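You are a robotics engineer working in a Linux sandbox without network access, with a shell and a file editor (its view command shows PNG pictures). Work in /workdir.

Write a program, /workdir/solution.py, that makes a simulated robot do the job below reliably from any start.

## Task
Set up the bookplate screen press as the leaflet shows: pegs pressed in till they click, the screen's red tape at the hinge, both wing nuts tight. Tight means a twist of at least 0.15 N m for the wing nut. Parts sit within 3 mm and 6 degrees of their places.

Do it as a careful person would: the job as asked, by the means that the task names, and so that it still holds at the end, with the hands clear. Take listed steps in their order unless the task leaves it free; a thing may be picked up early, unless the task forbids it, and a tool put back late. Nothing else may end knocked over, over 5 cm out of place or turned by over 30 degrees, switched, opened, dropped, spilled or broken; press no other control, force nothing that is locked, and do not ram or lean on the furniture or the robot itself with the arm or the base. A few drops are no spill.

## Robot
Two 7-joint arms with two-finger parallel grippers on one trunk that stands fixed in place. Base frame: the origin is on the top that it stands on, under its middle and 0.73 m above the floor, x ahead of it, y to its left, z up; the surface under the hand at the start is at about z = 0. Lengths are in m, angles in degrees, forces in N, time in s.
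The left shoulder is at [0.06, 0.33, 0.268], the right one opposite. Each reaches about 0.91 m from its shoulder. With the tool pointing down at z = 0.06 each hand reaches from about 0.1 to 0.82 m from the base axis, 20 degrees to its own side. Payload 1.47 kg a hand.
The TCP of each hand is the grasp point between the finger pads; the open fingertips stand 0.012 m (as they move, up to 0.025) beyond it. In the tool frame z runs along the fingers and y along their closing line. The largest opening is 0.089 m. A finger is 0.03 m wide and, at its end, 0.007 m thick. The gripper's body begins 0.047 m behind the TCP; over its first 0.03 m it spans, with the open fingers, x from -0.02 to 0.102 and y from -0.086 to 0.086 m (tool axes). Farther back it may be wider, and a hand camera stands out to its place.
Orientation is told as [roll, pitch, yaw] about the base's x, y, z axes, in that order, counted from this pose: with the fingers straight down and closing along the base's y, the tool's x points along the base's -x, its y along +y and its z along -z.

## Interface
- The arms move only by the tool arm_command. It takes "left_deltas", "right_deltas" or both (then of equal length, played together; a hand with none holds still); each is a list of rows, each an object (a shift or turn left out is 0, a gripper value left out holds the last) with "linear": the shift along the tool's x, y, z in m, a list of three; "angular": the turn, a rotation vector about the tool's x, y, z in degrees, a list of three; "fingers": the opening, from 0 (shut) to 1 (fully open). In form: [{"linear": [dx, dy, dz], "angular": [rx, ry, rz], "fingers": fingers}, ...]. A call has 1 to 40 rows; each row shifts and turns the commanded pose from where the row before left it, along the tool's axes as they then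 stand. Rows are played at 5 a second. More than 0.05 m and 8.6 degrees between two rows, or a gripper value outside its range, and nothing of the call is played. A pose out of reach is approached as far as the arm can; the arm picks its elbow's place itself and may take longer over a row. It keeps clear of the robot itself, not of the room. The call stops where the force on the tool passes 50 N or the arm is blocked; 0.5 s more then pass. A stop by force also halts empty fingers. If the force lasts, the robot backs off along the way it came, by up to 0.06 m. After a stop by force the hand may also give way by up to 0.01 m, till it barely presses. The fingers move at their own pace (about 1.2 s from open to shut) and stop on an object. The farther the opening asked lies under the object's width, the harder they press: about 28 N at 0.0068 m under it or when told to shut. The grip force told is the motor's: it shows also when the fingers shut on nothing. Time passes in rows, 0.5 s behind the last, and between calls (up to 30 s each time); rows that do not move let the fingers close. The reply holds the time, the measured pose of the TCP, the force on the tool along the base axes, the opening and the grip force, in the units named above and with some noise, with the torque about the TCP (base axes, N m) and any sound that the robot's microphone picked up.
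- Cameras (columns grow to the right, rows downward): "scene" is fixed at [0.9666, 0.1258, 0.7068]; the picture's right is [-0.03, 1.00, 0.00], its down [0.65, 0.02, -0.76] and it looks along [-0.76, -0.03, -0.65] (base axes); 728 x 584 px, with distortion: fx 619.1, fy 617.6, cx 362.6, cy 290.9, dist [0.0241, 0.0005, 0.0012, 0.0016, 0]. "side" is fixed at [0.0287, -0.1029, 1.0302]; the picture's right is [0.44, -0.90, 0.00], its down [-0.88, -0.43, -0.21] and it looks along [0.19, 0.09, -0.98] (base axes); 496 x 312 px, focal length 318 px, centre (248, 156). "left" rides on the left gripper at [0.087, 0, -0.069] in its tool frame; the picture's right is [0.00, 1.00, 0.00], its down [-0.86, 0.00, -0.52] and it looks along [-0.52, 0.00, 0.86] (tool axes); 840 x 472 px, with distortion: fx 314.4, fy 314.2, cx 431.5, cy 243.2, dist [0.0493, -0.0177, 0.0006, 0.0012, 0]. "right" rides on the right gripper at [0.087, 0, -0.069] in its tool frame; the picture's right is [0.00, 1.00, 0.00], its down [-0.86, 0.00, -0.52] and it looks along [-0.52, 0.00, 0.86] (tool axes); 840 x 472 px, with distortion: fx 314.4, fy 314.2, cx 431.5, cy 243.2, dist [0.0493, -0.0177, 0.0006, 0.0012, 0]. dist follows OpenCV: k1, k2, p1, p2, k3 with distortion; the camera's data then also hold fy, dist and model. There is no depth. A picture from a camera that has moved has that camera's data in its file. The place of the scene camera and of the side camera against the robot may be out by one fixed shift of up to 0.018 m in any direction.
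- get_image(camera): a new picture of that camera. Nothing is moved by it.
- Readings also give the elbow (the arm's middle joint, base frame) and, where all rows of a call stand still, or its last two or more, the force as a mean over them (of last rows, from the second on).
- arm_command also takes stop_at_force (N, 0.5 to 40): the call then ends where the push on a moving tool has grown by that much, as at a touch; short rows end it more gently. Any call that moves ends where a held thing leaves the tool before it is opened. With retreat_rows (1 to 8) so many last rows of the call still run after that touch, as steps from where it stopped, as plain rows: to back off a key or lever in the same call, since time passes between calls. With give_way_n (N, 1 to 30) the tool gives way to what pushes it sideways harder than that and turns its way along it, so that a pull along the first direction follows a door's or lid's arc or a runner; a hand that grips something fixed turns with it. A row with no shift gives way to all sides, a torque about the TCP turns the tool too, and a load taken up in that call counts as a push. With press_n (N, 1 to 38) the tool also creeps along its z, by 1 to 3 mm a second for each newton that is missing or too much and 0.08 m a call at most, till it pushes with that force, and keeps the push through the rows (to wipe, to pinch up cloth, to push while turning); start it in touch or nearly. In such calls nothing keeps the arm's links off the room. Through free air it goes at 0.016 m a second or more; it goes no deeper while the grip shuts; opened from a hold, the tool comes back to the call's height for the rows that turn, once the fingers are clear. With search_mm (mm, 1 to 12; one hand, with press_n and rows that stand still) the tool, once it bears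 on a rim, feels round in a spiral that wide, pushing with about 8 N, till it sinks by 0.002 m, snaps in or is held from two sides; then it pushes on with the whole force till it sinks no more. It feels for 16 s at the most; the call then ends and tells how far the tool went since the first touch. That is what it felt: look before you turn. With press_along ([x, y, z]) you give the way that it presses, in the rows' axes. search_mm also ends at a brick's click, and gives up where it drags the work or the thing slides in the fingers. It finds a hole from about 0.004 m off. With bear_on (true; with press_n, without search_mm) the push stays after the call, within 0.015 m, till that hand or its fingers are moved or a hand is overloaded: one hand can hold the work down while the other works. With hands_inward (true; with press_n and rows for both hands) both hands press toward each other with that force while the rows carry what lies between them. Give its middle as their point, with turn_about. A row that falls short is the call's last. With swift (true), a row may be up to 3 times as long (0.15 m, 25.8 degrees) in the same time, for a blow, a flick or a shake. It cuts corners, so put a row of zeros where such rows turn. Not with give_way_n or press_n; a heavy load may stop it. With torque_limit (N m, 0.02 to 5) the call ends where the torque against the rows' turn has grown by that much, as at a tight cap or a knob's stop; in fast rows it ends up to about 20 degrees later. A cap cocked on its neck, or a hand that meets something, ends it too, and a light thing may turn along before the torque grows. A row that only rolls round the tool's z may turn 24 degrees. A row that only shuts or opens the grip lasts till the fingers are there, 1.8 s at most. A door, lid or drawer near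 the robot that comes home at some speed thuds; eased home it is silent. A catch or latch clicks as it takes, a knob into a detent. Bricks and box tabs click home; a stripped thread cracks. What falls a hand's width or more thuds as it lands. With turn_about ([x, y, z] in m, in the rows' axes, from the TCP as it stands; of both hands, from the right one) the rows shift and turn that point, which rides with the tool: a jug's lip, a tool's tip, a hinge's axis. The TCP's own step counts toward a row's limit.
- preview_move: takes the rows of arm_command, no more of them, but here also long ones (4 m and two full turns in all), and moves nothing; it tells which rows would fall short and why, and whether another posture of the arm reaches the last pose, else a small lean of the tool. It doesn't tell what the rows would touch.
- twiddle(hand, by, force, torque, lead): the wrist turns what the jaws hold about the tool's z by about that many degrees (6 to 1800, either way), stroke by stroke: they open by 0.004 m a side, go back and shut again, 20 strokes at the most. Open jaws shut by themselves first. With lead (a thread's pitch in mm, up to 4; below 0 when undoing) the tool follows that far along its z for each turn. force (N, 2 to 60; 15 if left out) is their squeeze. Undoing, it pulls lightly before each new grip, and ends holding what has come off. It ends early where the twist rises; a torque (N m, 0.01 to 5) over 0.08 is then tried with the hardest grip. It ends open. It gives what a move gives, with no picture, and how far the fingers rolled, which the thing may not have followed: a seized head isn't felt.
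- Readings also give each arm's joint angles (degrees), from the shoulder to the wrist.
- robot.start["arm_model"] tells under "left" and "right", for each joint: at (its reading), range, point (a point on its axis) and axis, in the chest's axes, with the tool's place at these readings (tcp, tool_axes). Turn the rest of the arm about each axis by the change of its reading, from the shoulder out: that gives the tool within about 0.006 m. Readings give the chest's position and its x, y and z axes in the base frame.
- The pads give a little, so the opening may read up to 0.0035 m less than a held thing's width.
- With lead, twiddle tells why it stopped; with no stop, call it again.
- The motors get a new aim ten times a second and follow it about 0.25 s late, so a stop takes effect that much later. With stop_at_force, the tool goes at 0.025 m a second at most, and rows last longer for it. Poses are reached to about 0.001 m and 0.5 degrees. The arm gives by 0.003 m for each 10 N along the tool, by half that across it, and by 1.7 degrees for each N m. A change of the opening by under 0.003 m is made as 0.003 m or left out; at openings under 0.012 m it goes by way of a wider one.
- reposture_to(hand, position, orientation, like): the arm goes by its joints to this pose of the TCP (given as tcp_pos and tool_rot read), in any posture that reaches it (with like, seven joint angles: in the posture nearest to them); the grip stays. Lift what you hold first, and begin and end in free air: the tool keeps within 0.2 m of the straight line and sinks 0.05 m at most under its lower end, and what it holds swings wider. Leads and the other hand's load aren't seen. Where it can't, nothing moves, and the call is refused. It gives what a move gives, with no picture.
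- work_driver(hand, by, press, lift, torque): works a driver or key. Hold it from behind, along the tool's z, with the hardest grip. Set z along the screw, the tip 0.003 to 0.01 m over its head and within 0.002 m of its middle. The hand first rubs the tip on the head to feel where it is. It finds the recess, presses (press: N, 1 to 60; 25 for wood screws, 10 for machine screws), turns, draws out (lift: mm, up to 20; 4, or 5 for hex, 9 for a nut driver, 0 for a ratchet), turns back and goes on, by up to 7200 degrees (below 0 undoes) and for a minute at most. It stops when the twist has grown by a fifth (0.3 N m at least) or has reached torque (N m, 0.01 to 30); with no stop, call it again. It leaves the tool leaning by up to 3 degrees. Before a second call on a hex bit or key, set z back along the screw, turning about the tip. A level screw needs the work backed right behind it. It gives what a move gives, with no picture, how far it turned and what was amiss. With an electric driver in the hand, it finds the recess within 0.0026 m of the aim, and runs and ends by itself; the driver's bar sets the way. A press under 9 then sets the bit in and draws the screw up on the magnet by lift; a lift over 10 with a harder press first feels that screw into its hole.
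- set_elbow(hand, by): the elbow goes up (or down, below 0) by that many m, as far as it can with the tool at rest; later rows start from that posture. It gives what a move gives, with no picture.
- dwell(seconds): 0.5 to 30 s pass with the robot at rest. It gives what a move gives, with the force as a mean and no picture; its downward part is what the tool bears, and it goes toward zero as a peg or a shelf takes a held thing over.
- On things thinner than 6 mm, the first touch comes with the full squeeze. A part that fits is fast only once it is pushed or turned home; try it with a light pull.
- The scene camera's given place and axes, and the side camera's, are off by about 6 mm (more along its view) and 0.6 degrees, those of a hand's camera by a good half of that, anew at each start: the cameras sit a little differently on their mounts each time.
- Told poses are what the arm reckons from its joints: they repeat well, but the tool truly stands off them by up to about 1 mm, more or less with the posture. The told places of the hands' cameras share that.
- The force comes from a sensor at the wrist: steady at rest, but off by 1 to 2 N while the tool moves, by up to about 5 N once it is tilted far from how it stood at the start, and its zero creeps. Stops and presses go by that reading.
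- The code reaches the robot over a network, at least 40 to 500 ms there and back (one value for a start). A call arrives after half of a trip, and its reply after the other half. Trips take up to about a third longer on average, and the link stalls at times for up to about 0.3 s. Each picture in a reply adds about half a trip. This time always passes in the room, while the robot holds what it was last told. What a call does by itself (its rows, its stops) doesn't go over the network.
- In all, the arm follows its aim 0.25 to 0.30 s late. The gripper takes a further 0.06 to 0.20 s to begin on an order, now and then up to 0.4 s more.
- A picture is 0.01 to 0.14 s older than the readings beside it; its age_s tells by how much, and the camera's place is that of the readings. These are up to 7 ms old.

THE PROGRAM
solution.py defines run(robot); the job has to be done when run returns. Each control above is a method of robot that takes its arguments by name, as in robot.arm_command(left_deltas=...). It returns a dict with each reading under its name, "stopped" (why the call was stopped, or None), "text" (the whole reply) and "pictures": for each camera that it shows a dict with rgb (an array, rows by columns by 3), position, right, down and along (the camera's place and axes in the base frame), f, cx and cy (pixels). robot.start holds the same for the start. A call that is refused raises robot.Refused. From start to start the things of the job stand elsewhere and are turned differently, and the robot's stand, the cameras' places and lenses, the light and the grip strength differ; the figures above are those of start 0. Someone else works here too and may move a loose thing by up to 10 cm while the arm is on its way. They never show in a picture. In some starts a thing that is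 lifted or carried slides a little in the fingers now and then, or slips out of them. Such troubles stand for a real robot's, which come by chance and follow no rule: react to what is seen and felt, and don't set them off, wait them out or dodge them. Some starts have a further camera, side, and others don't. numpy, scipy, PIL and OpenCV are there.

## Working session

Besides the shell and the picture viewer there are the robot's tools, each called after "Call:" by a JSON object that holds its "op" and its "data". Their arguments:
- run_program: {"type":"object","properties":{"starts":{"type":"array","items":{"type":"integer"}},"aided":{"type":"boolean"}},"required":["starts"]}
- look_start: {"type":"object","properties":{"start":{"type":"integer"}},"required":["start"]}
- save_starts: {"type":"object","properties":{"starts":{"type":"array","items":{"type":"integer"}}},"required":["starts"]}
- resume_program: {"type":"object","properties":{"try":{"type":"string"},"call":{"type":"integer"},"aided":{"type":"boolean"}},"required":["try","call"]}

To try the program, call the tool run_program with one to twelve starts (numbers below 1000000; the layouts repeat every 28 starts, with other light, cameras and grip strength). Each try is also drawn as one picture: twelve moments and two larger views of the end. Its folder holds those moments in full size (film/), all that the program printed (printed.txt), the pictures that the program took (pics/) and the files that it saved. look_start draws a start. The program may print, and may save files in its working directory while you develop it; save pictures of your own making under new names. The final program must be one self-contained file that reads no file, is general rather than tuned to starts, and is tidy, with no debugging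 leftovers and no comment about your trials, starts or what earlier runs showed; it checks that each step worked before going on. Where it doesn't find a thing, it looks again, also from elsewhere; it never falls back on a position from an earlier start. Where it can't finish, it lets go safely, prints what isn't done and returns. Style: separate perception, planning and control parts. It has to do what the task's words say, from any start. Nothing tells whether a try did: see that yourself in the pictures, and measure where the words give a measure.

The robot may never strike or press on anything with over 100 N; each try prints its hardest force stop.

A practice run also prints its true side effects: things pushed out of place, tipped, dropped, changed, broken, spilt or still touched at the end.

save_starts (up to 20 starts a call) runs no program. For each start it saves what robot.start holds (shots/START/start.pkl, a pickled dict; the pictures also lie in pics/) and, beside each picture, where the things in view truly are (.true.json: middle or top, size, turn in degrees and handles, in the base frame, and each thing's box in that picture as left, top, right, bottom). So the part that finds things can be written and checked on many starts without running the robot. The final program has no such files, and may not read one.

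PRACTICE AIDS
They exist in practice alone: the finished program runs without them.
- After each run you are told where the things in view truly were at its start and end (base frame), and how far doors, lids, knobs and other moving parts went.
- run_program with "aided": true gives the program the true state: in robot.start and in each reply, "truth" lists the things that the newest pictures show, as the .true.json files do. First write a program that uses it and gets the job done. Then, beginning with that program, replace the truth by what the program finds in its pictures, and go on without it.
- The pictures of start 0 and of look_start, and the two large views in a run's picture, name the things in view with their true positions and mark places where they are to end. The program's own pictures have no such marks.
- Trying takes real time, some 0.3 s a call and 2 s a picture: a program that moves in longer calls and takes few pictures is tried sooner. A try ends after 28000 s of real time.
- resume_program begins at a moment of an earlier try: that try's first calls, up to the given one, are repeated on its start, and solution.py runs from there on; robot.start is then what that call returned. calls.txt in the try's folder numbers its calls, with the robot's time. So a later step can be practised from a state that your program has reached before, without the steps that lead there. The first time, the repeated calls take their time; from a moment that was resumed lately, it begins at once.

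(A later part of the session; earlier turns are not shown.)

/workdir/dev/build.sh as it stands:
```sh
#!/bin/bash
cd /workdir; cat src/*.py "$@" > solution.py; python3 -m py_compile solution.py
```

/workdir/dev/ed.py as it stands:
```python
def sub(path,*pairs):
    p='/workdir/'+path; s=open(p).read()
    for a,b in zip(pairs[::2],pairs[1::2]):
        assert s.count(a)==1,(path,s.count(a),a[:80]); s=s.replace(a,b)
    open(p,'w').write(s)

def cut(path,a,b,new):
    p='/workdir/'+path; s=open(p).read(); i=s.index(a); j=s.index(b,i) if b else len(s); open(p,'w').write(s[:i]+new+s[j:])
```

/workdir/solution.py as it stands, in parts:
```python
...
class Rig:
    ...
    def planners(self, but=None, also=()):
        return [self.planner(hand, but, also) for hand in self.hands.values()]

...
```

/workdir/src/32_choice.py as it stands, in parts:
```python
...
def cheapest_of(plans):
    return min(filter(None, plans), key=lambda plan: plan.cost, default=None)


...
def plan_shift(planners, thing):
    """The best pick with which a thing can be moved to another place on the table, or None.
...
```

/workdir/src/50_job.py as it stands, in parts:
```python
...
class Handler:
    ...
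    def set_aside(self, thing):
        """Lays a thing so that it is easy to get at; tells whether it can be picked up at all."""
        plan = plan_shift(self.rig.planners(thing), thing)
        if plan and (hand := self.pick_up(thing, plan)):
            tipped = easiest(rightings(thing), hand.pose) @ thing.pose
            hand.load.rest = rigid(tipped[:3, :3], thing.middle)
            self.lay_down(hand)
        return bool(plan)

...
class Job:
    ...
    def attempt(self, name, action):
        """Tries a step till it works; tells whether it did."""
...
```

```bash
cd /workdir && cp old/solution_049.py solution.py; for d in runs/053_*; do echo == $d; grep "PICK jaw\|remeasure jaw\|PRINT\|STEP [789]" $d/trace.txt | cut -c1-150 | head -24; done
```

```text
== runs/053_start1022
# STEP 7 screen
# STEP 8 jaw 1
# PICK jaw [197.2 496.3   5.2] left cost0.4 slant21 open38 w24+0
# remeasure jaw True [0.9 0.9 0.4][ 0.5 -2.7  0.2] sc1.23>1.30  TRUE d[0.1 0.5 0.7] y85.0 t23 cpu1.8
# PRINT The jaw slipped out of the fingers over its place.
# PRINT jaw 1: the jaw is not in its place
# PICK jaw [398.8 304.7  15.1] left cost4.5 slant37 open69 w50+5
# remeasure jaw True [-1.2  0.4  1.2][-0.2 -0.5  0.6] sc1.38>1.38  TRUE d[-0.2  0.3 -0. ] y95.0 t180 cpu9.4
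# PICK jaw [397.8 304.3  14. ] left cost4.7 slant15 open69 w54+1
# remeasure jaw False [0. 0. 0.][0. 0. 0.] sc1.38>1.38  TRUE d[-0.2  0.3 -0. ] y95.0 t180 cpu9.8
# PICK jaw [397.8 304.5  14.5] left cost4.9 slant45 open69 w48+6
# remeasure jaw True [-0.5  0.1 -0.2][-1.1  0.  -0.1] sc1.22>1.31  TRUE d[-0.7  0.4  0.7] y95.0 t180 cpu9.1
# PRINT jaw 1: the left hand was stopped (left hand): the held thing left the tool; the commanded pose is now the measured one
# PICK jaw [405.7 323.8  15.1] left cost3.3 slant15 open69 w54+1
# remeasure jaw True [-0.1  0.2  0.8][-0.5 -0.5  0.6] sc1.26>1.31  TRUE d[0.6 0.7 0.3] y79.0 t180 cpu9.5
# remeasure jaw True [-1.1  6.6 -2.9][15.4  3.4  1.3] sc0.00>1.21  TRUE d[-0.  -0.3  0.7] y-120.0 t90 cpu2.8
# PICK jaw [ 335.  -316.3   12.7] left cost4.5 slant0 open23 w8+1
# remeasure jaw True [-0.2  0.4  0.3][ 0.2  0.2 -0.8] sc1.21>1.21  TRUE d[-0.1 -0.7  0.2] y-120.0 t90 cpu7.8
# PICK jaw [156.7 286.2   4.9] left cost6.5 slant40 open36 w29+3
# remeasure jaw True [ 1.2  0.8 -0.3][-0.  -0.1  0.1] sc1.31>1.31  TRUE d[-0.2 -0.2  0.1] y155.0 t23 cpu10.3
# PRINT jaw 1: the fingers did not close on the jaw
# PICK jaw [156.8 284.8   5.1] left cost5.6 slant40 open39 w29+3
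# remeasure jaw True [ 7.1 -4.5 -2.8][-11.4   0.1 -28.7] sc1.31>1.24  TRUE d[0.4 0.  0.3] y124.0 t23 cpu12.8
# PICK jaw [150.4 279.    5.3] left cost4.3 slant40 open34 w25+2
== runs/053_start1050
# STEP 7 screen
# STEP 8 jaw 1
# PICK jaw [195.8 494.6   5.7] left cost0.6 slant23 open38 w24+0
# remeasure jaw True [0.1 0.2 0.4][0.9 1.1 0.2] sc1.19>1.19  TRUE d[-0.  -0.7  1.2] y85.0 t23 cpu1.9
# STEP 9 jaw 2
# PICK jaw [155.5 284.7   5.4] left cost6.6 slant40 open69 w48+7
# remeasure jaw True [0.4 1.3 2.3][ 0.9 -2.   0.3] sc1.31>1.40  TRUE d[-0.1 -0.7  2.6] y155.0 t23 cpu1.6
# PICK jaw [156.9 284.3   7.6] left cost6.4 slant34 open36 w25+4
# remeasure jaw True [-0.2 -0.  -1.4][-0.   1.9  0.3] sc1.40>1.40  TRUE d[-0.3 -0.9  1.4] y155.0 t23 cpu1.8
# PICK jaw [156.7 284.1   6.4] left cost5.8 slant40 open40 w29+3
# remeasure jaw True [-0.3 -0.   0.3][ 0.8 -0.2 -0.2] sc1.40>1.40  TRUE d[-0.  -0.5  1.5] y155.0 t23 cpu1.8
# PRINT jaw 2: the fingers did not close on the jaw
# PICK jaw [157.  284.5   6.5] left cost5.7 slant40 open39 w29+3
# remeasure jaw True [ 5.6 -5.7 -2.8][-12.3   0.1 -27.5] sc1.40>1.25  TRUE d[-0.  -0.5  1.1] y125.0 t23 cpu2.0
# PICK jaw [150.  280.5   6.1] left cost4.5 slant40 open34 w25+2
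# remeasure jaw True [-0.4 -0.   0.4][ 0.6 -0.1  0.1] sc1.25>1.25  TRUE d[ 0.4 -0.2  1.2] y125.0 t23 cpu1.9
# PRINT jaw 2: the fingers did not close on the jaw
# PICK jaw [150.4 280.8   6.2] left cost4.4 slant40 open34 w25+2
# remeasure jaw True [ 4.1 -6.3 -1.5][ 4.7 -0.1 11.7] sc1.25>1.16  TRUE d[-0.1 -0.1  1.5] y138.0 t23 cpu2.2
# PRINT jaw 2: no hand can bring the jaw from where it lies to its place
# PRINT jaw 2: no hand can bring the jaw from where it lies to its place
# PRINT jaw 2: no hand can bring the jaw from where it lies to its place
# PRINT jaw 2: no hand can bring the jaw from where it lies to its place
# PRINT jaw 2: no hand can bring the jaw from where it lies to its place
== runs/053_start1078
# STEP 7 screen
# STEP 8 jaw 1
# PICK jaw [196.7 495.    5.4] left cost0.7 slant23 open38 w24+0
# remeasure jaw True [ 0.9  0.5 -0.4][1.7 1.4 0.1] sc1.18>1.18  TRUE d[-0.1 -0.6  0.4] y85.0 t23 cpu2.0
# STEP 9 jaw 2
# PICK jaw [156.2 285.9   4. ] left cost6.2 slant40 open69 w49+6
# remeasure jaw True [ 1.4 -0.   0.7][-0.5  0.4  0. ] sc1.13>1.37  TRUE d[-0.2  0.1  0.2] y155.0 t23 cpu1.9
# remeasure jaw True [0.2 0.3 1.8][ 5.6 -0.8  0.5] sc0.00>1.33  TRUE d[0.2 0.  2.3] y-145.0 t23 cpu0.5
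# PICK jaw [ 385.2 -295.     7.3] right cost0.1 slant23 open38 w24+0
# remeasure jaw True [-0.1 -0.1  0.3][ 1.  -1.4 -0.3] sc1.33>1.33  TRUE d[0.2 0.1 2.4] y-145.0 t23 cpu1.4
== runs/053_start1106
# STEP 7 screen
# remeasure jaw True [ 0.5  0.  -0.3][ 1.1 -0.4 -0. ] sc1.31>1.31  TRUE d[-0.6 -0.4  0. ] y155.0 t23 cpu1.6
# PICK jaw [156.4 284.6   5. ] left cost8.1 slant30 open79 w54+11
# remeasure jaw True [-0.2 -0.2  0. ][ 0.4 -0.3  0.1] sc1.31>1.31  TRUE d[-0.7 -0.2 -0. ] y155.0 t23 cpu2.0
# remeasure jaw True [-0.1 -1.4 -2.7][-1.7  0.2 -3.9] sc0.00>1.28  TRUE d[0.3 0.1 0.6] y-149.0 t23 cpu0.5
# STEP 8 jaw 1
# PICK jaw [ 355.3 -268.9    5.6] right cost0.0 slant23 open38 w24+0
# remeasure jaw True [-0.3 -0.7 -0.3][-0.   0.   0.4] sc1.28>1.28  TRUE d[-0.4 -0.2  0.2] y-149.0 t23 cpu1.4
# STEP 9 jaw 2
# PICK jaw [196.3 494.7   5.4] left cost0.3 slant22 open38 w24+0
# remeasure jaw True [ 0.1 -0.1 -0.1][ 0.8 -0.4  0.2] sc1.23>1.34  TRUE d[ 0.2 -0.3  0.3] y85.0 t23 cpu1.8
== runs/053_start1134
# STEP 7 screen
# STEP 8 jaw 1
# PICK jaw [195.  494.9   5.2] left cost0.6 slant22 open38 w24+0
# remeasure jaw True [-0.4  0.2  0.8][ 1.2 -0.5  0.3] sc1.24>1.24  TRUE d[-0.3 -0.5  0.8] y85.0 t23 cpu1.9
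# STEP 9 jaw 2
# PICK jaw [154.3 287.    4. ] left cost6.9 slant47 open41 w22+5
# remeasure jaw True [0.7 1.7 2.4][ 8.8 -8.1  1.8] sc1.36>1.36  TRUE d[-0.7 -0.3  0.7] y155.0 t23 cpu1.4
# PICK jaw [156.3 284.7   5.7] left cost6.5 slant47 open30 w17+6
# remeasure jaw True [-0.   0.  -0.1][ 0.   0.4 -0.3] sc1.36>1.36  TRUE d[-0.7 -0.2  0.6] y155.0 t23 cpu2.1
# PRINT jaw 2: the fingers did not close on the jaw
# PICK jaw [156.3 284.8   5.6] left cost6.6 slant40 open69 w48+7
# remeasure jaw True [-0.1 -3.8  0.5][-0.4  0.5 -4.5] sc1.36>1.42  TRUE d[0.3 0.5 1.1] y150.0 t23 cpu2.0
# PICK jaw [153.3 286.5   6.1] left cost7.0 slant47 open52 w32+6
# remeasure jaw True [-0.1 -0.1 -0.4][-0.4 -0.2  0.5] sc1.42>1.42  TRUE d[0.  0.5 0.8] y150.0 t23 cpu2.0
# PRINT jaw 2: the jaw is caught on something
# PICK jaw [153.  286.5   5.8] left cost7.6 slant47 open53 w31+7
# remeasure jaw True [-4.   0.9  1.3][0.3 0.3 0.7] sc1.42>1.26  TRUE d[-0.2 -0.2  0.4] y151.0 t23 cpu1.9
# PRINT jaw 2: the jaw is caught on something
# PICK jaw [155.8 289.8   5.4] left cost6.9 slant40 open69 w48+7
# remeasure jaw True [-3.4  1.4  0.1][-0.1  5.1 -3.4] sc1.26>1.42  TRUE d[ 0.2  0.3 -0.6] y148.0 t23 cpu1.6
# PRINT jaw 2: the jaw is caught on something
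# PICK jaw [159.2 292.3   4.4] left cost7.4 slant34 open32 w18+7
# remeasure jaw True [-18.3   1.    7. ][-0.3 -5.9  4.5] sc1.42>1.28  TRUE d[-0.4 -0.   0.2] y152.0 t23 cpu2.1
# PICK jaw [169.6 308.    5.2] right cost10.2 slant37 open78 w44+20
== runs/053_start1162
# STEP 7 screen
# remeasure jaw True [ 0.2  0.3 -0.2][0.1 0.2 0. ] sc1.32>1.34  TRUE d[ 0.4 -0.4  0.1] y155.0 t23 cpu1.6
# PICK jaw [156.4 284.6   5.1] left cost8.0 slant30 open79 w54+11
# remeasure jaw True [0.3 0.1 0.5][-0.2 -0.1 -0.1] sc1.34>1.34  TRUE d[ 0.4 -0.5  0.6] y155.0 t23 cpu2.1
# remeasure jaw True [ 1.8 -1.1 -4.1][-1.6 -0.1 -4.1] sc0.00>1.27  TRUE d[-0.2  0.3  0.6] y0.0 t23 cpu0.5
# STEP 8 jaw 1
# PICK jaw [196.5 494.7   5.6] left cost0.5 slant23 open38 w24+0
# remeasure jaw True [ 0.5 -0.  -0.3][ 0.5 -1.3  0.1] sc1.27>1.28  TRUE d[-0.3 -0.2  0.4] y85.0 t23 cpu1.9
# STEP 9 jaw 2
# PICK jaw [ 382.8 -294.7    5.6] right cost0.4 slant8 open38 w24+0
# remeasure jaw True [0.3 0.  0. ][ 0.1  0.9 -0. ] sc1.27>1.27  TRUE d[-0.2  0.5  0.7] y0.0 t23 cpu1.3
== runs/053_start1190
# STEP 7 screen
# remeasure jaw True [-0.5 -0.2  0.4][ 0.6  0.7 -0.6] sc1.32>1.32  TRUE d[-0.3 -1.   0.1] y155.0 t23 cpu1.6
# PICK jaw [156.7 284.    5.1] left cost8.0 slant30 open79 w54+11
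# remeasure jaw True [-0.2 -0.3 -0.6][-0.2 -0.6  0.4] sc1.32>1.32  TRUE d[-0.7 -1.  -0.5] y155.0 t23 cpu2.2
# remeasure jaw True [ 1.3 -2.  -3.4][-1.9  0.3 -3.4] sc0.00>1.24  TRUE d[-1.1  0.3 -1. ] y1.0 t23 cpu0.5
# STEP 8 jaw 1
# PICK jaw [ 360.9 -272.7    4. ] right cost0.0 slant23 open38 w24+0
# remeasure jaw True [ 0.9 -0.7 -0.4][ 0.5 -0.4 -0.6] sc1.24>1.27  TRUE d[-0.4  1.3 -1. ] y1.0 t23 cpu1.4
# STEP 9 jaw 2
# PICK jaw [196.  493.5   4. ] left cost0.3 slant24 open38 w24+0
# remeasure jaw True [ 0.1 -0.6  0.1][ 1.   0.5 -0. ] sc1.25>1.36  TRUE d[ 0.1 -1.  -0.8] y85.0 t23 cpu1.8
== runs/053_start1218
# PRINT black peg 1: the black peg slipped out of the fingers
# STEP 7 screen
# STEP 8 jaw 1
# PICK jaw [195.3 494.6   4.5] left cost0.6 slant23 open38 w24+0
# remeasure jaw True [-0.2 -0.1  0.2][0.9 0.4 0.1] sc1.23>1.26  TRUE d[-0.4 -0.4 -0.4] y85.0 t23 cpu1.7
# STEP 9 jaw 2
# PICK jaw [156.6 284.3   5.1] left cost5.5 slant40 open39 w29+3
# remeasure jaw True [-0.6 -0.4  0.1][ 0.1  0.2 -0. ] sc1.31>1.31  TRUE d[-0.5  0.  -0. ] y155.0 t23 cpu1.7
# PRINT jaw 2: the fingers did not close on the jaw
# PICK jaw [156.5 285.    5. ] left cost5.6 slant40 open39 w29+3
# remeasure jaw True [ 6.5 -4.  -2.7][-11.3  -0.3 -27.4] sc1.31>1.23  TRUE d[-0.3  0.6  0.1] y125.0 t23 cpu2.1
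# PICK jaw [150.7 279.6   5.1] left cost4.3 slant40 open34 w25+2
# remeasure jaw True [-0.1 -0.1  0. ][-0.  -0.3  0.3] sc1.23>1.32  TRUE d[-0.3  0.7  0. ] y125.0 t23 cpu1.6
# PRINT jaw 2: the fingers did not close on the jaw
# PICK jaw [150.7 279.7   5. ] left cost4.4 slant40 open34 w25+2
# remeasure jaw True [ 4.5 -7.7 -1.9][ 6.2  0.1 14.1] sc1.32>1.25  TRUE d[-0.1  0.7  0.1] y141.0 t23 cpu2.2
# PRINT jaw 2: no hand can bring the jaw from where it lies to its place
# PRINT jaw 2: no hand can bring the jaw from where it lies to its place
# PRINT jaw 2: no hand can bring the jaw from where it lies to its place
# PRINT jaw 2: no hand can bring the jaw from where it lies to its place
# PRINT jaw 2: no hand can bring the jaw from where it lies to its place
# PRINT jaw 2: no hand can bring the jaw from where it lies to its place
# PRINT jaw 2: no hand can bring the jaw from where it lies to its place
# PRINT jaw 2: no hand can bring the jaw from where it lies to its place
```

```bash
cd /workdir && cp old/src_ctx13a/32_choice.py old/src_ctx13a/12_parts.py src/ && python3 - <<'E'
exec(open('dev/ed.py').read())
sub('src/50_job.py','''        attempt = partial(plan_shift, self.rig.planners(thing), thing)
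        plan = attempt() or cheapest_of(map(attempt, CANTS))
''','''        plan = plan_shift(self.rig.planners(thing), thing)
''')
E
diff -r old/src_ctx13a src; grep -n -i "cant\b\|CANTS" src/*.py; python3 dev/lint.py -l; dev/build.sh; cp -r src old/src_ctx13b; cp solution.py old/solution_054.py; md5sum solution.py; grep -c "pickle\|open(" solution.py
```

```text
diff -r old/src_ctx13a/50_job.py src/50_job.py
70d69
<         self.looks += 1
72c71
<         if unsure and self.looks % 3:
---
>         if unsure and self.looks % 3 < 2:
78c77
<         if view := self.rig.view_of(target, distance, 137.5 * self.looks, 15):
---
>         if view := self._new_view(target, distance):
80a80,89
>     def _new_view(self, target, distance):
>         """A picture of a point, each time from another side."""
>         self.looks += 1
>         return self.rig.view_of(target, distance, 137.5 * self.looks, 15)
> 
>     def examine(self, thing):
>         """Measures a thing from close by; tells whether it is still there."""
>         view = self._new_view(thing.middle, 0.17)
>         return not view or self.bench.remeasure(thing, view)
> 
498c507
<             return not plan_shift(self.rig.planners(thing, kind.shape.blocks(seat)), thing)
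---
>             return not plan_shift(self.rig.planners(thing, blocks), thing)
501c510,511
<         for _ in range(4):
---
>         blocks = [replace(block, radius=5 * MM) for block in kind.shape.blocks(seat)]
>         for _ in range(6):
503c513
<             if not any(map(self.handler.set_aside, filter(shut_in, things))):
---
>             if not (thing := next(filter(shut_in, things), None)):
504a515,517
>             if self.scout.examine(thing):
>                 self.handler.set_aside(thing)
>             self.scout.find(thing.kind, 3)
undefined self in top
undefined points in top
undefined enters in top
undefined leaves in top
no attribute part.tolist 2145
23ea2678536006e6e7f028955d5fef4a  solution.py
0
```

Call:
{"op": "run_program", "data": {"starts": [329,330,331,332,333,334,335,336,337,338,339,350]}}

```text
start 329: the program ran to its end; ended at 1251 s after 1006 calls; force stops 0; side effects: none; picture: runs/054_start329/film.png
truly, at the start (base frame, m): teal platen middle [0.325, 0.264, 0.006], turned -165.0 degrees; bookplate screen middle [0.404, 0.065, 0.01], turned 95.0 degrees; red clamp jaw middle [0.102, -0.064, 0.005], turned 10.0 degrees; white spacer middle [0.193, -0.305, 0.005], turned 14.0 degrees; red clamp jaw middle [0.188, -0.064, 0.005], turned -97.0 degrees; white spacer middle [0.431, -0.605, 0.005], turned 75.0 degrees; small squeegee middle [0.369, -0.427, 0.026], turned 174.0 degrees; yellow register peg middle [0.44, -0.329, 0.007], turned -64.0 degrees; yellow register peg middle [0.296, -0.417, 0.016], turned -90.0 degrees; yellow register peg middle [0.296, -0.461, 0.016], turned -90.0 degrees; black rest peg middle [0.25, -0.395, 0.016], turned -90.0 degrees; black rest peg middle [0.25, -0.439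, 0.016], turned -90.0 degrees; wing nut middle [0.453, -0.379, 0.007], turned -45.0 degrees; wing nut middle [0.551, -0.406, 0.007], turned -41.0 degrees; leaflet middle [0.612, -0.141, 0.133], turned -89.0 degrees; hinge bar middle [0.427, -0.17, 0.034], turned to -0.0 degrees (shut 0.0, open 70.0)
truly, at the end (base frame, m): teal platen middle [0.334, -0.169, 0.026], turned 90.0 degrees; bookplate screen middle [0.335, -0.169, 0.044], turned -90.0 degrees; red clamp jaw middle [0.419, -0.224, 0.048], turned -92.0 degrees; white spacer middle [0.424, -0.225, 0.067], turned -15.0 degrees; red clamp jaw middle [0.419, -0.113, 0.048], turned -94.0 degrees; white spacer middle [0.424, -0.115, 0.067], turned 137.0 degrees; small squeegee middle [0.325, -0.28, 0.046], turned -90.0 degrees; wing nut middle [0.425, -0.115, 0.081], turned -144.0 degrees; wing nut middle [0.425, -0.225, 0.081], turned 22.0 degrees; peg rack middle [0.288, -0.441, 0.011], turned -90.0 degrees; screen press board middle [0.356, -0.18, 0.02], turned -90.0 degrees
truly, parts that move: hinge bar turns from 0 (shut) to 70 (open) degrees: -0 at the start, -0 to 0.3 on the way, 0.2 at the end
The press is set up.

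start 330: the program ran to its end; ended at 1546 s after 1114 calls; force stops 0; side effects: none; picture: runs/054_start330/film.png
truly, at the start (base frame, m): teal platen middle [0.237, 0.501, 0.006], turned 27.0 degrees; bookplate screen middle [0.415, 0.336, 0.01], turned -3.0 degrees; red clamp jaw middle [0.186, 0.185, 0.005], turned 88.0 degrees; white spacer middle [0.201, 0.1, 0.005], turned 99.0 degrees; red clamp jaw middle [0.138, 0.238, 0.005], turned -18.0 degrees; white spacer middle [0.131, -0.031, 0.005], turned 165.0 degrees; small squeegee middle [0.49, -0.174, 0.026], turned 84.0 degrees; yellow register peg middle [0.305, -0.059, 0.016], turned -90.0 degrees; yellow register peg middle [0.305, -0.103, 0.016], turned -90.0 degrees; yellow register peg middle [0.305, -0.147, 0.016], turned -90.0 degrees; black rest peg middle [0.196, 0.021, 0.008], turned -91.0 degrees; black rest peg middle [0.092, -0.095, 0.008], turned -82.0 degrees; wing nut middle [0.41, -0.102, 0.007], turned -75.0 degrees; wing nut middle [0.516, -0.073, 0.007], turned 29.0 degrees; hinge bar middle [0.427, 0.13, 0.034], turned to -0.0 degrees (shut 0.0, open 70.0); peg rack middle [0.297, -0.127, 0.011], turned -90.0 degrees
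truly, at the end (base frame, m): teal platen middle [0.335, 0.129, 0.026], turned -90.0 degrees; bookplate screen middle [0.335, 0.13, 0.045], turned -90.0 degrees; red clamp jaw middle [0.42, 0.185, 0.048], turned -93.0 degrees; white spacer middle [0.425, 0.184, 0.067], turned -103.0 degrees; red clamp jaw middle [0.419, 0.074, 0.049], turned -91.0 degrees; white spacer middle [0.424, 0.074, 0.067], turned -136.0 degrees; small squeegee middle [0.324, 0.019, 0.046], turned 90.0 degrees; black rest peg middle [0.27, 0.198, 0.023], turned 136.0 degrees; black rest peg middle [0.269, 0.062, 0.023], turned 116.0 degrees; wing nut middle [0.425, 0.184, 0.081], turned -141.0 degrees; wing nut middle [0.425, 0.074, 0.082], turned 39.0 degrees; jaw rest middle [0.257, 0.35, 0.013], turned -90.0 degrees
truly, parts that move: hinge bar turns from 0 (shut) to 70 (open) degrees: -0 at the start, -0 to 0.4 on the way, 0.4 at the end
platen: the left hand was stopped (left hand): the held thing left the tool; the commanded pose is now the measured one
The press is set up.

start 331: the program ran to its end; ended at 1944 s after 1174 calls; force stops 0; side effects: none; picture: runs/054_start331/film.png
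truly, at the start (base frame, m): teal platen middle [0.426, 0.314, 0.006], turned 32.0 degrees; bookplate screen middle [0.402, 0.153, 0.01], turned -99.0 degrees; red clamp jaw middle [0.17, -0.009, 0.005], turned -174.0 degrees; white spacer middle [0.17, -0.208, 0.005], turned -133.0 degrees; red clamp jaw middle [0.094, 0.112, 0.005], turned -174.0 degrees; white spacer middle [0.186, -0.306, 0.005], turned -11.0 degrees; small squeegee middle [0.432, -0.221, 0.026], turned -89.0 degrees; yellow register peg middle [0.317, -0.288, 0.016], turned -88.0 degrees; yellow register peg middle [0.319, -0.332, 0.016], turned -88.0 degrees; yellow register peg middle [0.32, -0.376, 0.016], turned -88.0 degrees; black rest peg middle [0.272, -0.311, 0.016], turned -88.0 degrees; black rest peg middle [0.132, -0.403, 0.008], turned -35.0 degrees; wing nut middle [0.43, -0.265, 0.007], turned -64.0 degrees; wing nut middle [0.498, -0.36, 0.01], turned -63.0 degrees; hinge bar middle [0.427, -0.07, 0.034], turned to -0.0 degrees (shut 0.0, open 70.0); leaflet middle [0.631, -0.062, 0.133], turned -89.0 degrees
truly, at the end (base frame, m): teal platen middle [0.334, -0.071, 0.026], turned -90.0 degrees; bookplate screen middle [0.335, -0.071, 0.044], turned -90.0 degrees; red clamp jaw middle [0.419, -0.015, 0.048], turned -94.0 degrees; white spacer middle [0.424, -0.016, 0.067], turned -59.0 degrees; red clamp jaw middle [0.418, -0.126, 0.048], turned -92.0 degrees; white spacer middle [0.424, -0.127, 0.067], turned -138.0 degrees; small squeegee middle [0.324, -0.181, 0.046], turned -91.0 degrees; yellow register peg middle [0.371, -0.046, 0.022], turned 91.0 degrees; yellow register peg middle [0.371, -0.096, 0.022], turned 120.0 degrees; yellow register peg middle [0.334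, -0.017, 0.022], turned -73.0 degrees; black rest peg middle [0.269, -0.003, 0.022], turned -85.0 degrees; wing nut middle [0.424, -0.126, 0.081], turned 3.0 degrees; wing nut middle [0.424, -0.016, 0.081], turned 29.0 degrees; peg rack middle [0.311, -0.356, 0.011], turned -88.0 degrees; jaw rest middle [0.257, 0.15, 0.013], turned -90.0 degrees
truly, parts that move: hinge bar turns from 0 (shut) to 70 (open) degrees: -0 at the start, -0 to 12.4 on the way, 0.2 at the end
black peg 2: the black peg slipped out of the fingers
The jaw slipped out of the fingers over its place.
spacer 1: the right hand did not reach its goal
The press is set up.

start 332: the program ran to its end; ended at 1398 s after 1035 calls; force stops 0; side effects: none; picture: runs/054_start332/film.png
truly, at the start (base frame, m): teal platen middle [0.177, 0.251, 0.006], turned -80.0 degrees; bookplate screen middle [0.493, 0.139, 0.01], turned 70.0 degrees; red clamp jaw middle [0.164, 0.027, 0.005], turned 41.0 degrees; white spacer middle [0.172, -0.145, 0.005], turned 33.0 degrees; red clamp jaw middle [0.167, 0.143, 0.005], turned -179.0 degrees; white spacer middle [0.172, -0.265, 0.005], turned 97.0 degrees; small squeegee middle [0.4, -0.411, 0.026], turned -177.0 degrees; yellow register peg middle [0.322, -0.346, 0.016], turned -91.0 degrees; yellow register peg middle [0.321, -0.39, 0.016], turned -91.0 degrees; yellow register peg middle [0.32, -0.434, 0.016], turned -91.0 degrees; black rest peg middle [0.215, -0.371, 0.008], turned -94.0 degrees; black rest peg middle [0.274, -0.411, 0.016], turned -91.0 degrees; wing nut middle [0.485, -0.334, 0.007], turned -16.0 degrees; wing nut middle [0.475, -0.459, 0.01], turned -67.0 degrees; hinge bar middle [0.427, -0.17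, 0.034], turned to -0.0 degrees (shut 0.0, open 70.0); screen press board middle [0.356, -0.18, 0.02], turned -90.0 degrees
truly, at the end (base frame, m): teal platen middle [0.334, -0.169, 0.026], turned -90.0 degrees; bookplate screen middle [0.335, -0.169, 0.044], turned -90.0 degrees; red clamp jaw middle [0.419, -0.113, 0.048], turned -93.0 degrees; white spacer middle [0.425, -0.114, 0.067], turned 38.0 degrees; red clamp jaw middle [0.419, -0.224, 0.048], turned -92.0 degrees; white spacer middle [0.425, -0.224, 0.067], turned -25.0 degrees; small squeegee middle [0.326, -0.28, 0.046], turned -90.0 degrees; yellow register peg middle [0.335, -0.116, 0.022], turned 118.0 degrees; yellow register peg middle [0.372, -0.195, 0.022], turned -75.0 degrees; yellow register peg middle [0.372, -0.145, 0.022], turned -52.0 degrees; wing nut middle [0.425, -0.224, 0.081], turned -107.0 degrees; wing nut middle [0.425, -0.114, 0.081], turned -29.0 degrees; peg rack middle [0.312, -0.414, 0.011], turned -91.0 degrees; screen press board middle [0.356, -0.18, 0.02], turned -90.0 degrees
truly, parts that move: hinge bar turns from 0 (shut) to 70 (open) degrees: -0 at the start, -0 to 0.3 on the way, 0.2 at the end
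The press is set up.

start 333: the program ran to its end; ended at 1463 s after 1129 calls; force stops 0; side effects: none; picture: runs/054_start333/film.png
truly, at the start (base frame, m): teal platen middle [0.17, 0.504, 0.006], turned 143.0 degrees; bookplate screen middle [0.395, 0.366, 0.01], turned 4.0 degrees; red clamp jaw middle [0.11, 0.155, 0.005], turned 49.0 degrees; white spacer middle [0.464, -0.242, 0.005], turned -42.0 degrees; red clamp jaw middle [0.173, 0.064, 0.005], turned 26.0 degrees; white spacer middle [0.635, -0.13, 0.005], turned -115.0 degrees; small squeegee middle [0.137, -0.162, 0.026], turned -133.0 degrees; yellow register peg middle [0.305, -0.059, 0.016], turned -90.0 degrees; yellow register peg middle [0.407, -0.031, 0.007], turned 143.0 degrees; yellow register peg middle [0.305, -0.147, 0.016], turned -90.0 degrees; black rest peg middle [0.169, -0.024, 0.008], turned -15.0 degrees; black rest peg middle [0.203, -0.129, 0.008], turned -81.0 degrees; wing nut middle [0.458, -0.029, 0.007], turned -101.0 degrees; wing nut middle [0.452, -0.091, 0.007], turned 5.0 degrees; hinge bar middle [0.427, 0.13, 0.034], turned to -0.0 degrees (shut 0.0, open 70.0); screen press board middle [0.356, 0.12, 0.02], turned -90.0 degrees
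truly, at the end (base frame, m): teal platen middle [0.335, 0.13, 0.026], turned -90.0 degrees; bookplate screen middle [0.335, 0.13, 0.045], turned -90.0 degrees; red clamp jaw middle [0.42, 0.185, 0.049], turned -92.0 degrees; white spacer middle [0.425, 0.075, 0.067], turned -23.0 degrees; red clamp jaw middle [0.419, 0.075, 0.049], turned -91.0 degrees; white spacer middle [0.425, 0.185, 0.067], turned -82.0 degrees; small squeegee middle [0.324, 0.02, 0.046], turned -90.0 degrees; wing nut middle [0.425, 0.075, 0.082], turned 44.0 degrees; wing nut middle [0.425, 0.185, 0.082], turned 22.0 degrees; jaw rest middle [0.257, 0.35, 0.013], turned -90.0 degrees
truly, parts that move: hinge bar turns from 0 (shut) to 70 (open) degrees: -0 at the start, -0 to 0.4 on the way, 0.4 at the end
spacer 1: the spacer slipped out of the fingers
spacer 2: the spacer slipped out of the fingers
The press is set up.

start 334: the program ran to its end; ended at 1509 s after 1066 calls; force stops 0; side effects: none; picture: runs/054_start334/film.png
truly, at the start (base frame, m): teal platen middle [0.372, 0.57, 0.006], turned 128.0 degrees; bookplate screen middle [0.409, 0.343, 0.01], turned -92.0 degrees; red clamp jaw middle [0.146, 0.236, 0.005], turned -63.0 degrees; white spacer middle [0.149, -0.129, 0.005], turned 50.0 degrees; red clamp jaw middle [0.146, 0.122, 0.005], turned -179.0 degrees; white spacer middle [0.502, -0.213, 0.005], turned 20.0 degrees; small squeegee middle [0.424, -0.125, 0.026], turned -86.0 degrees; yellow register peg middle [0.31, -0.034, 0.016], turned -91.0 degrees; yellow register peg middle [0.309, -0.078, 0.016], turned -91.0 degrees; yellow register peg middle [0.429, -0.244, 0.007], turned -11.0 degrees; black rest peg middle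 [0.264, -0.055, 0.016], turned -91.0 degrees; black rest peg middle [0.263, -0.099, 0.016], turned -91.0 degrees; wing nut middle [0.444, -0.041, 0.007], turned 71.0 degrees; wing nut middle [0.59, -0.161, 0.007], turned -9.0 degrees; hinge bar middle [0.427, 0.13, 0.034], turned to -0.0 degrees (shut 0.0, open 70.0); peg rack middle [0.301, -0.102, 0.011], turned -91.0 degrees
truly, at the end (base frame, m): teal platen middle [0.335, 0.13, 0.026], turned -90.0 degrees; bookplate screen middle [0.335, 0.13, 0.045], turned -90.0 degrees; red clamp jaw middle [0.419, 0.076, 0.048], turned -93.0 degrees; white spacer middle [0.424, 0.185, 0.067], turned 101.0 degrees; red clamp jaw middle [0.419, 0.186, 0.048], turned -94.0 degrees; white spacer middle [0.424, 0.075, 0.067], turned 51.0 degrees; small squeegee middle [0.324, 0.02, 0.046], turned -90.0 degrees; wing nut middle [0.425, 0.185, 0.081], turned -118.0 degrees; wing nut middle [0.425, 0.075, 0.081], turned -130.0 degrees; jaw rest middle [0.257, 0.35, 0.013], turned -90.0 degrees
truly, parts that move: hinge bar turns from 0 (shut) to 70 (open) degrees: -0 at the start, -0 to 0.5 on the way, 0.3 at the end
jaw 1: the jaw cannot be seated as it is held
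The press is set up.

start 335: the program ran to its end; ended at 1684 s after 1159 calls; force stops 0; side effects: none; picture: runs/054_start335/film.png
truly, at the start (base frame, m): teal platen middle [0.363, 0.572, 0.006], turned 148.0 degrees; bookplate screen middle [0.338, 0.39, 0.01], turned -89.0 degrees; red clamp jaw middle [-0.002, 0.418, 0.005], turned -82.0 degrees; white spacer middle [0.146, 0.113, 0.005], turned -79.0 degrees; red clamp jaw middle [0.123, 0.23, 0.005], turned -39.0 degrees; white spacer middle [0.478, -0.133, 0.005], turned 107.0 degrees; small squeegee middle [0.48, -0.226, 0.026], turned -88.0 degrees; yellow register peg middle [0.302, -0.003, 0.016], turned -97.0 degrees; yellow register peg middle [0.297, -0.047, 0.016], turned -97.0 degrees; yellow register peg middle [0.292, -0.091, 0.016], turned -97.0 degrees; black rest peg middle [0.058, 0.083, 0.008], turned 118.0 degrees; black rest peg middle [0.081, -0.041, 0.008], turned -56.0 degrees; wing nut middle [0.406, 0.02, 0.01], turned -108.0 degrees; wing nut middle [0.396, -0.079, 0.007], turned -24.0 degrees; peg rack middle [0.287, -0.07, 0.011], turned -97.0 degrees; leaflet middle [0.564, 0.109, 0.133], turned -88.0 degrees
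truly, at the end (base frame, m): teal platen middle [0.285, 0.179, 0.026], turned 90.0 degrees; bookplate screen middle [0.285, 0.18, 0.045], turned -90.0 degrees; red clamp jaw middle [0.369, 0.235, 0.048], turned -93.0 degrees; white spacer middle [0.374, 0.234, 0.067], turned -103.0 degrees; red clamp jaw middle [0.369, 0.125, 0.048], turned -94.0 degrees; white spacer middle [0.373, 0.124, 0.067], turned -122.0 degrees; small squeegee middle [0.274, 0.07, 0.046], turned -90.0 degrees; wing nut middle [0.374, 0.124, 0.081], turned -160.0 degrees; wing nut middle [0.375, 0.234, 0.081], turned -148.0 degrees; jaw rest middle [0.207, 0.4, 0.013], turned -90.0 degrees; screen press board middle [0.306, 0.169, 0.02], turned -90.0 degrees; hinge bar middle [0.376, 0.179, 0.034], turned to 0.3 degrees (shut 0.0, open 70.0)
truly, parts that move: hinge bar turns from 0 (shut) to 70 (open) degrees: -0 at the start, -0 to 0.4 on the way, 0.3 at the end
The press is set up.

start 336: the program ran to its end; ended at 1448 s after 1010 calls; force stops 0; side effects: none; picture: runs/054_start336/film.png
truly, at the start (base frame, m): teal platen middle [0.218, 0.487, 0.006], turned -98.0 degrees; bookplate screen middle [0.411, 0.359, 0.01], turned -90.0 degrees; red clamp jaw middle [0.102, 0.18, 0.005], turned -146.0 degrees; white spacer middle [0.499, -0.184, 0.005], turned -28.0 degrees; red clamp jaw middle [0.19, 0.162, 0.005], turned -69.0 degrees; white spacer middle [0.194, 0.081, 0.005], turned 175.0 degrees; small squeegee middle [0.384, -0.07, 0.026], turned -94.0 degrees; yellow register peg middle [0.302, -0.05, 0.016], turned -95.0 degrees; yellow register peg middle [0.298, -0.093, 0.016], turned -95.0 degrees; yellow register peg middle [0.172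, -0.217, 0.007], turned -94.0 degrees; black rest peg middle [0.254, -0.067, 0.016], turned -95.0 degrees; black rest peg middle [0.136, -0.044, 0.008], turned 10.0 degrees; wing nut middle [0.483, -0.033, 0.01], turned -74.0 degrees; wing nut middle [0.405, -0.156, 0.007], turned -163.0 degrees; hinge bar middle [0.427, 0.13, 0.034], turned to -0.0 degrees (shut 0.0, open 70.0); screen press board middle [0.356, 0.12, 0.02], turned -90.0 degrees
truly, at the end (base frame, m): teal platen middle [0.335, 0.129, 0.026], turned 90.0 degrees; bookplate screen middle [0.335, 0.13, 0.044], turned -90.0 degrees; red clamp jaw middle [0.419, 0.075, 0.048], turned -93.0 degrees; white spacer middle [0.424, 0.185, 0.067], turned 80.0 degrees; red clamp jaw middle [0.419, 0.185, 0.048], turned -92.0 degrees; white spacer middle [0.425, 0.075, 0.067], turned 17.0 degrees; small squeegee middle [0.323, 0.02, 0.046], turned -90.0 degrees; wing nut middle [0.425, 0.185, 0.081], turned -110.0 degrees; wing nut middle [0.425, 0.075, 0.081], turned 11.0 degrees; jaw rest middle [0.257, 0.35, 0.013], turned -90.0 degrees
truly, parts that move: hinge bar turns from 0 (shut) to 70 (open) degrees: -0 at the start, -0 to 0.3 on the way, 0.2 at the end
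The press is set up.

start 337: the program ran to its end; ended at 1411 s after 1086 calls; force stops 0; side effects: none; picture: runs/054_start337/film.png
truly, at the start (base frame, m): teal platen middle [0.153, 0.223, 0.006], turned 94.0 degrees; bookplate screen middle [0.422, 0.391, 0.01], turned 7.0 degrees; red clamp jaw middle [0.128, 0.414, 0.005], turned -113.0 degrees; white spacer middle [0.206, -0.181, 0.005], turned 143.0 degrees; red clamp jaw middle [0.126, 0.026, 0.005], turned 31.0 degrees; white spacer middle [0.231, -0.076, 0.005], turned 1.0 degrees; small squeegee middle [0.448, -0.324, 0.026], turned 97.0 degrees; yellow register peg middle [0.345, -0.085, 0.016], turned -89.0 degrees; yellow register peg middle [0.128, -0.116, 0.007], turned -27.0 degrees; yellow register peg middle [0.346, -0.173, 0.016], turned -89.0 degrees; black rest peg middle [0.182, 0.014, 0.008], turned 13.0 degrees; black rest peg middle [0.077, -0.062, 0.008], turned -28.0 degrees; wing nut middle [0.446, -0.142, 0.007], turned -128.0 degrees; wing nut middle [0.527, -0.17, 0.007], turned 68.0 degrees; hinge bar middle [0.427, 0.08, 0.034], turned to -0.0 degrees (shut 0.0, open 70.0); screen press board middle [0.356, 0.07, 0.02], turned -90.0 degrees
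truly, at the end (base frame, m): teal platen middle [0.335, 0.079, 0.026], turned 90.0 degrees; bookplate screen middle [0.335, 0.08, 0.045], turned -90.0 degrees; red clamp jaw middle [0.419, 0.026, 0.048], turned -94.0 degrees; white spacer middle [0.424, 0.025, 0.067], turned -91.0 degrees; red clamp jaw middle [0.42, 0.135, 0.048], turned -92.0 degrees; white spacer middle [0.424, 0.135, 0.067], turned -1.0 degrees; small squeegee middle [0.324, -0.03, 0.046], turned 90.0 degrees; yellow register peg middle [0.371, 0.105, 0.022], turned -90.0 degrees; yellow register peg middle [0.335, 0.134, 0.022], turned -90.0 degrees; yellow register peg middle [0.371, 0.055, 0.022], turned -89.0 degrees; black rest peg middle [0.27, 0.148, 0.023], turned 129.0 degrees; wing nut middle [0.425, 0.135, 0.081], turned -120.0 degrees; wing nut middle [0.425, 0.025, 0.081], turned -153.0 degrees; jaw rest middle [0.257, 0.3, 0.013], turned -90.0 degrees
truly, parts that move: hinge bar turns from 0 (shut) to 70 (open) degrees: -0 at the start, -0 to 0.3 on the way, 0.3 at the end
The press is set up.

start 338: the program ran to its end; ended at 1972 s after 1210 calls; force stops 0; side effects: none; picture: runs/054_start338/film.png
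truly, at the start (base frame, m): teal platen middle [0.307, 0.589, 0.006], turned 16.0 degrees; bookplate screen middle [0.415, 0.41, 0.01], turned -88.0 degrees; red clamp jaw middle [0.182, 0.604, 0.005], turned 167.0 degrees; white spacer middle [0.445, -0.175, 0.005], turned -97.0 degrees; red clamp jaw middle [0.168, 0.339, 0.005], turned -102.0 degrees; white spacer middle [0.197, 0.262, 0.005], turned 112.0 degrees; small squeegee middle [0.589, -0.116, 0.026], turned -35.0 degrees; yellow register peg middle [0.396, -0.01, 0.007], turned -163.0 degrees; yellow register peg middle [0.309, -0.041, 0.016], turned -91.0 degrees; yellow register peg middle [0.308, -0.085, 0.016], turned -91.0 degrees; black rest peg middle [0.263, -0.018, 0.016], turned -91.0 degrees; black rest peg middle [0.109, -0.026, 0.008], turned 164.0 degrees; wing nut middle [0.464, 0.002, 0.007], turned -164.0 degrees; wing nut middle [0.408, -0.101, 0.007], turned 38.0 degrees; hinge bar middle [0.427, 0.18, 0.034], turned to -0.0 degrees (shut 0.0, open 70.0); peg rack middle [0.3, -0.065, 0.011], turned -91.0 degrees
truly, at the end (base frame, m): teal platen middle [0.334, 0.179, 0.026], turned -90.0 degrees; bookplate screen middle [0.336, 0.18, 0.045], turned -90.0 degrees; red clamp jaw middle [0.42, 0.235, 0.048], turned -93.0 degrees; white spacer middle [0.425, 0.234, 0.067], turned 9.0 degrees; red clamp jaw middle [0.419, 0.125, 0.048], turned -94.0 degrees; white spacer middle [0.425, 0.124, 0.067], turned 79.0 degrees; small squeegee middle [0.325, 0.069, 0.046], turned -90.0 degrees; black rest peg middle [0.27, 0.248, 0.022], turned 14.0 degrees; wing nut middle [0.425, 0.234, 0.081], turned -144.0 degrees; wing nut middle [0.425, 0.124, 0.081], turned -150.0 degrees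; jaw rest middle [0.257, 0.4, 0.013], turned -90.0 degrees
truly, parts that move: hinge bar turns from 0 (shut) to 70 (open) degrees: -0 at the start, -0 to 0.4 on the way, 0.4 at the end
yellow peg 3: the fingers did not close on the yellow peg
The press is set up.

start 339: the program ran to its end; ended at 1496 s after 1132 calls; force stops 0; side effects: none; picture: runs/054_start339/film.png
truly, at the start (base frame, m): teal platen middle [0.223, 0.561, 0.006], turned -179.0 degrees; bookplate screen middle [0.376, 0.47, 0.01], turned -81.0 degrees; red clamp jaw middle [0.1, 0.154, 0.005], turned 88.0 degrees; white spacer middle [0.429, -0.045, 0.005], turned -2.0 degrees; red clamp jaw middle [0.202, 0.34, 0.02], turned 67.0 degrees; white spacer middle [0.336, -0.186, 0.005], turned -144.0 degrees; small squeegee middle [0.165, -0.145, 0.026], turned -16.0 degrees; yellow register peg middle [0.279, 0.0, 0.016], turned -93.0 degrees; yellow register peg middle [0.277, -0.044, 0.016], turned -93.0 degrees; yellow register peg middle [0.274, -0.087, 0.016], turned -93.0 degrees; black rest peg middle [0.06, 0.068, 0.008], turned 33.0 degrees; black rest peg middle [0.177, -0.037, 0.008], turned -75.0 degrees; wing nut middle [0.385, 0.008, 0.007], turned -13.0 degrees; wing nut middle [0.417, -0.116, 0.007], turned 112.0 degrees; hinge bar middle [0.377, 0.18, 0.034], turned to -0.0 degrees (shut 0.0, open 70.0); peg rack middle [0.267, -0.067, 0.011], turned -93.0 degrees
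truly, at the end (base frame, m): teal platen middle [0.284, 0.18, 0.026], turned 90.0 degrees; bookplate screen middle [0.285, 0.181, 0.045], turned 90.0 degrees; red clamp jaw middle [0.369, 0.235, 0.048], turned -90.0 degrees; white spacer middle [0.375, 0.235, 0.067], turned -102.0 degrees; red clamp jaw middle [0.369, 0.124, 0.048], turned -90.0 degrees; white spacer middle [0.374, 0.124, 0.067], turned -149.0 degrees; small squeegee middle [0.274, 0.07, 0.046], turned -90.0 degrees; black rest peg middle [0.22, 0.112, 0.023], turned 125.0 degrees; black rest peg middle [0.22, 0.248, 0.022], turned -78.0 degrees; wing nut middle [0.375, 0.125, 0.081], turned 31.0 degrees; wing nut middle [0.375, 0.235, 0.081], turned -126.0 degrees; jaw rest middle [0.227, 0.384, 0.013], turned -98.0 degrees; screen press board middle [0.306, 0.17, 0.02], turned -90.0 degrees; hinge bar middle [0.376, 0.18, 0.034], turned to 0.3 degrees (shut 0.0, open 70.0)
truly, parts that move: hinge bar turns from 0 (shut) to 70 (open) degrees: -0 at the start, -0 to 0.3 on the way, 0.3 at the end
The screen slipped out of the fingers over its place.
screen: the screen is not in its place
squeegee: the squeegee slipped out of the fingers
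The press is set up.

start 350: the program ran to its end; ended at 1555 s after 1147 calls; force stops 0; side effects: none; picture: runs/054_start350/film.png
truly, at the start (base frame, m): teal platen middle [0.359, 0.576, 0.006], turned -45.0 degrees; bookplate screen middle [0.395, 0.399, 0.01], turned -97.0 degrees; red clamp jaw middle [0.196, 0.495, 0.005], turned 85.0 degrees; white spacer middle [0.529, -0.162, 0.005], turned -17.0 degrees; red clamp jaw middle [0.156, 0.285, 0.005], turned 155.0 degrees; white spacer middle [0.411, -0.184, 0.005], turned -147.0 degrees; small squeegee middle [0.263, -0.191, 0.026], turned -81.0 degrees; yellow register peg middle [0.295, 0.013, 0.016], turned -92.0 degrees; yellow register peg middle [0.293, -0.031, 0.016], turned -92.0 degrees; yellow register peg middle [0.292, -0.075, 0.016], turned -92.0 degrees; black rest peg middle [0.159, 0.041, 0.008], turned 20.0 degrees; black rest peg middle [0.246, -0.051, 0.016], turned -92.0 degrees; wing nut middle [0.443, 0.017, 0.007], turned 3.0 degrees; wing nut middle [0.451, -0.093, 0.007], turned -161.0 degrees; leaflet middle [0.619, 0.199, 0.133], turned -92.0 degrees; hinge bar middle [0.427, 0.18, 0.034], turned to -0.0 degrees (shut 0.0, open 70.0)
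truly, at the end (base frame, m): teal platen middle [0.335, 0.18, 0.026], turned -90.0 degrees; bookplate screen middle [0.335, 0.18, 0.045], turned -90.0 degrees; red clamp jaw middle [0.42, 0.126, 0.048], turned -94.0 degrees; white spacer middle [0.425, 0.235, 0.067], turned -165.0 degrees; red clamp jaw middle [0.419, 0.234, 0.048], turned -91.0 degrees; white spacer middle [0.424, 0.125, 0.067], turned -63.0 degrees; small squeegee middle [0.323, 0.07, 0.046], turned -90.0 degrees; black rest peg middle [0.27, 0.112, 0.023], turned 102.0 degrees; wing nut middle [0.425, 0.125, 0.081], turned -115.0 degrees; wing nut middle [0.425, 0.235, 0.081], turned 42.0 degrees; jaw rest middle [0.257, 0.4, 0.013], turned -90.0 degrees
truly, parts that move: hinge bar turns from 0 (shut) to 70 (open) degrees: -0 at the start, -0 to 0.3 on the way, 0.3 at the end
jaw 2: the jaw slipped out of the fingers
spacer 2: the spacer slipped out of the fingers
The press is set up.
```

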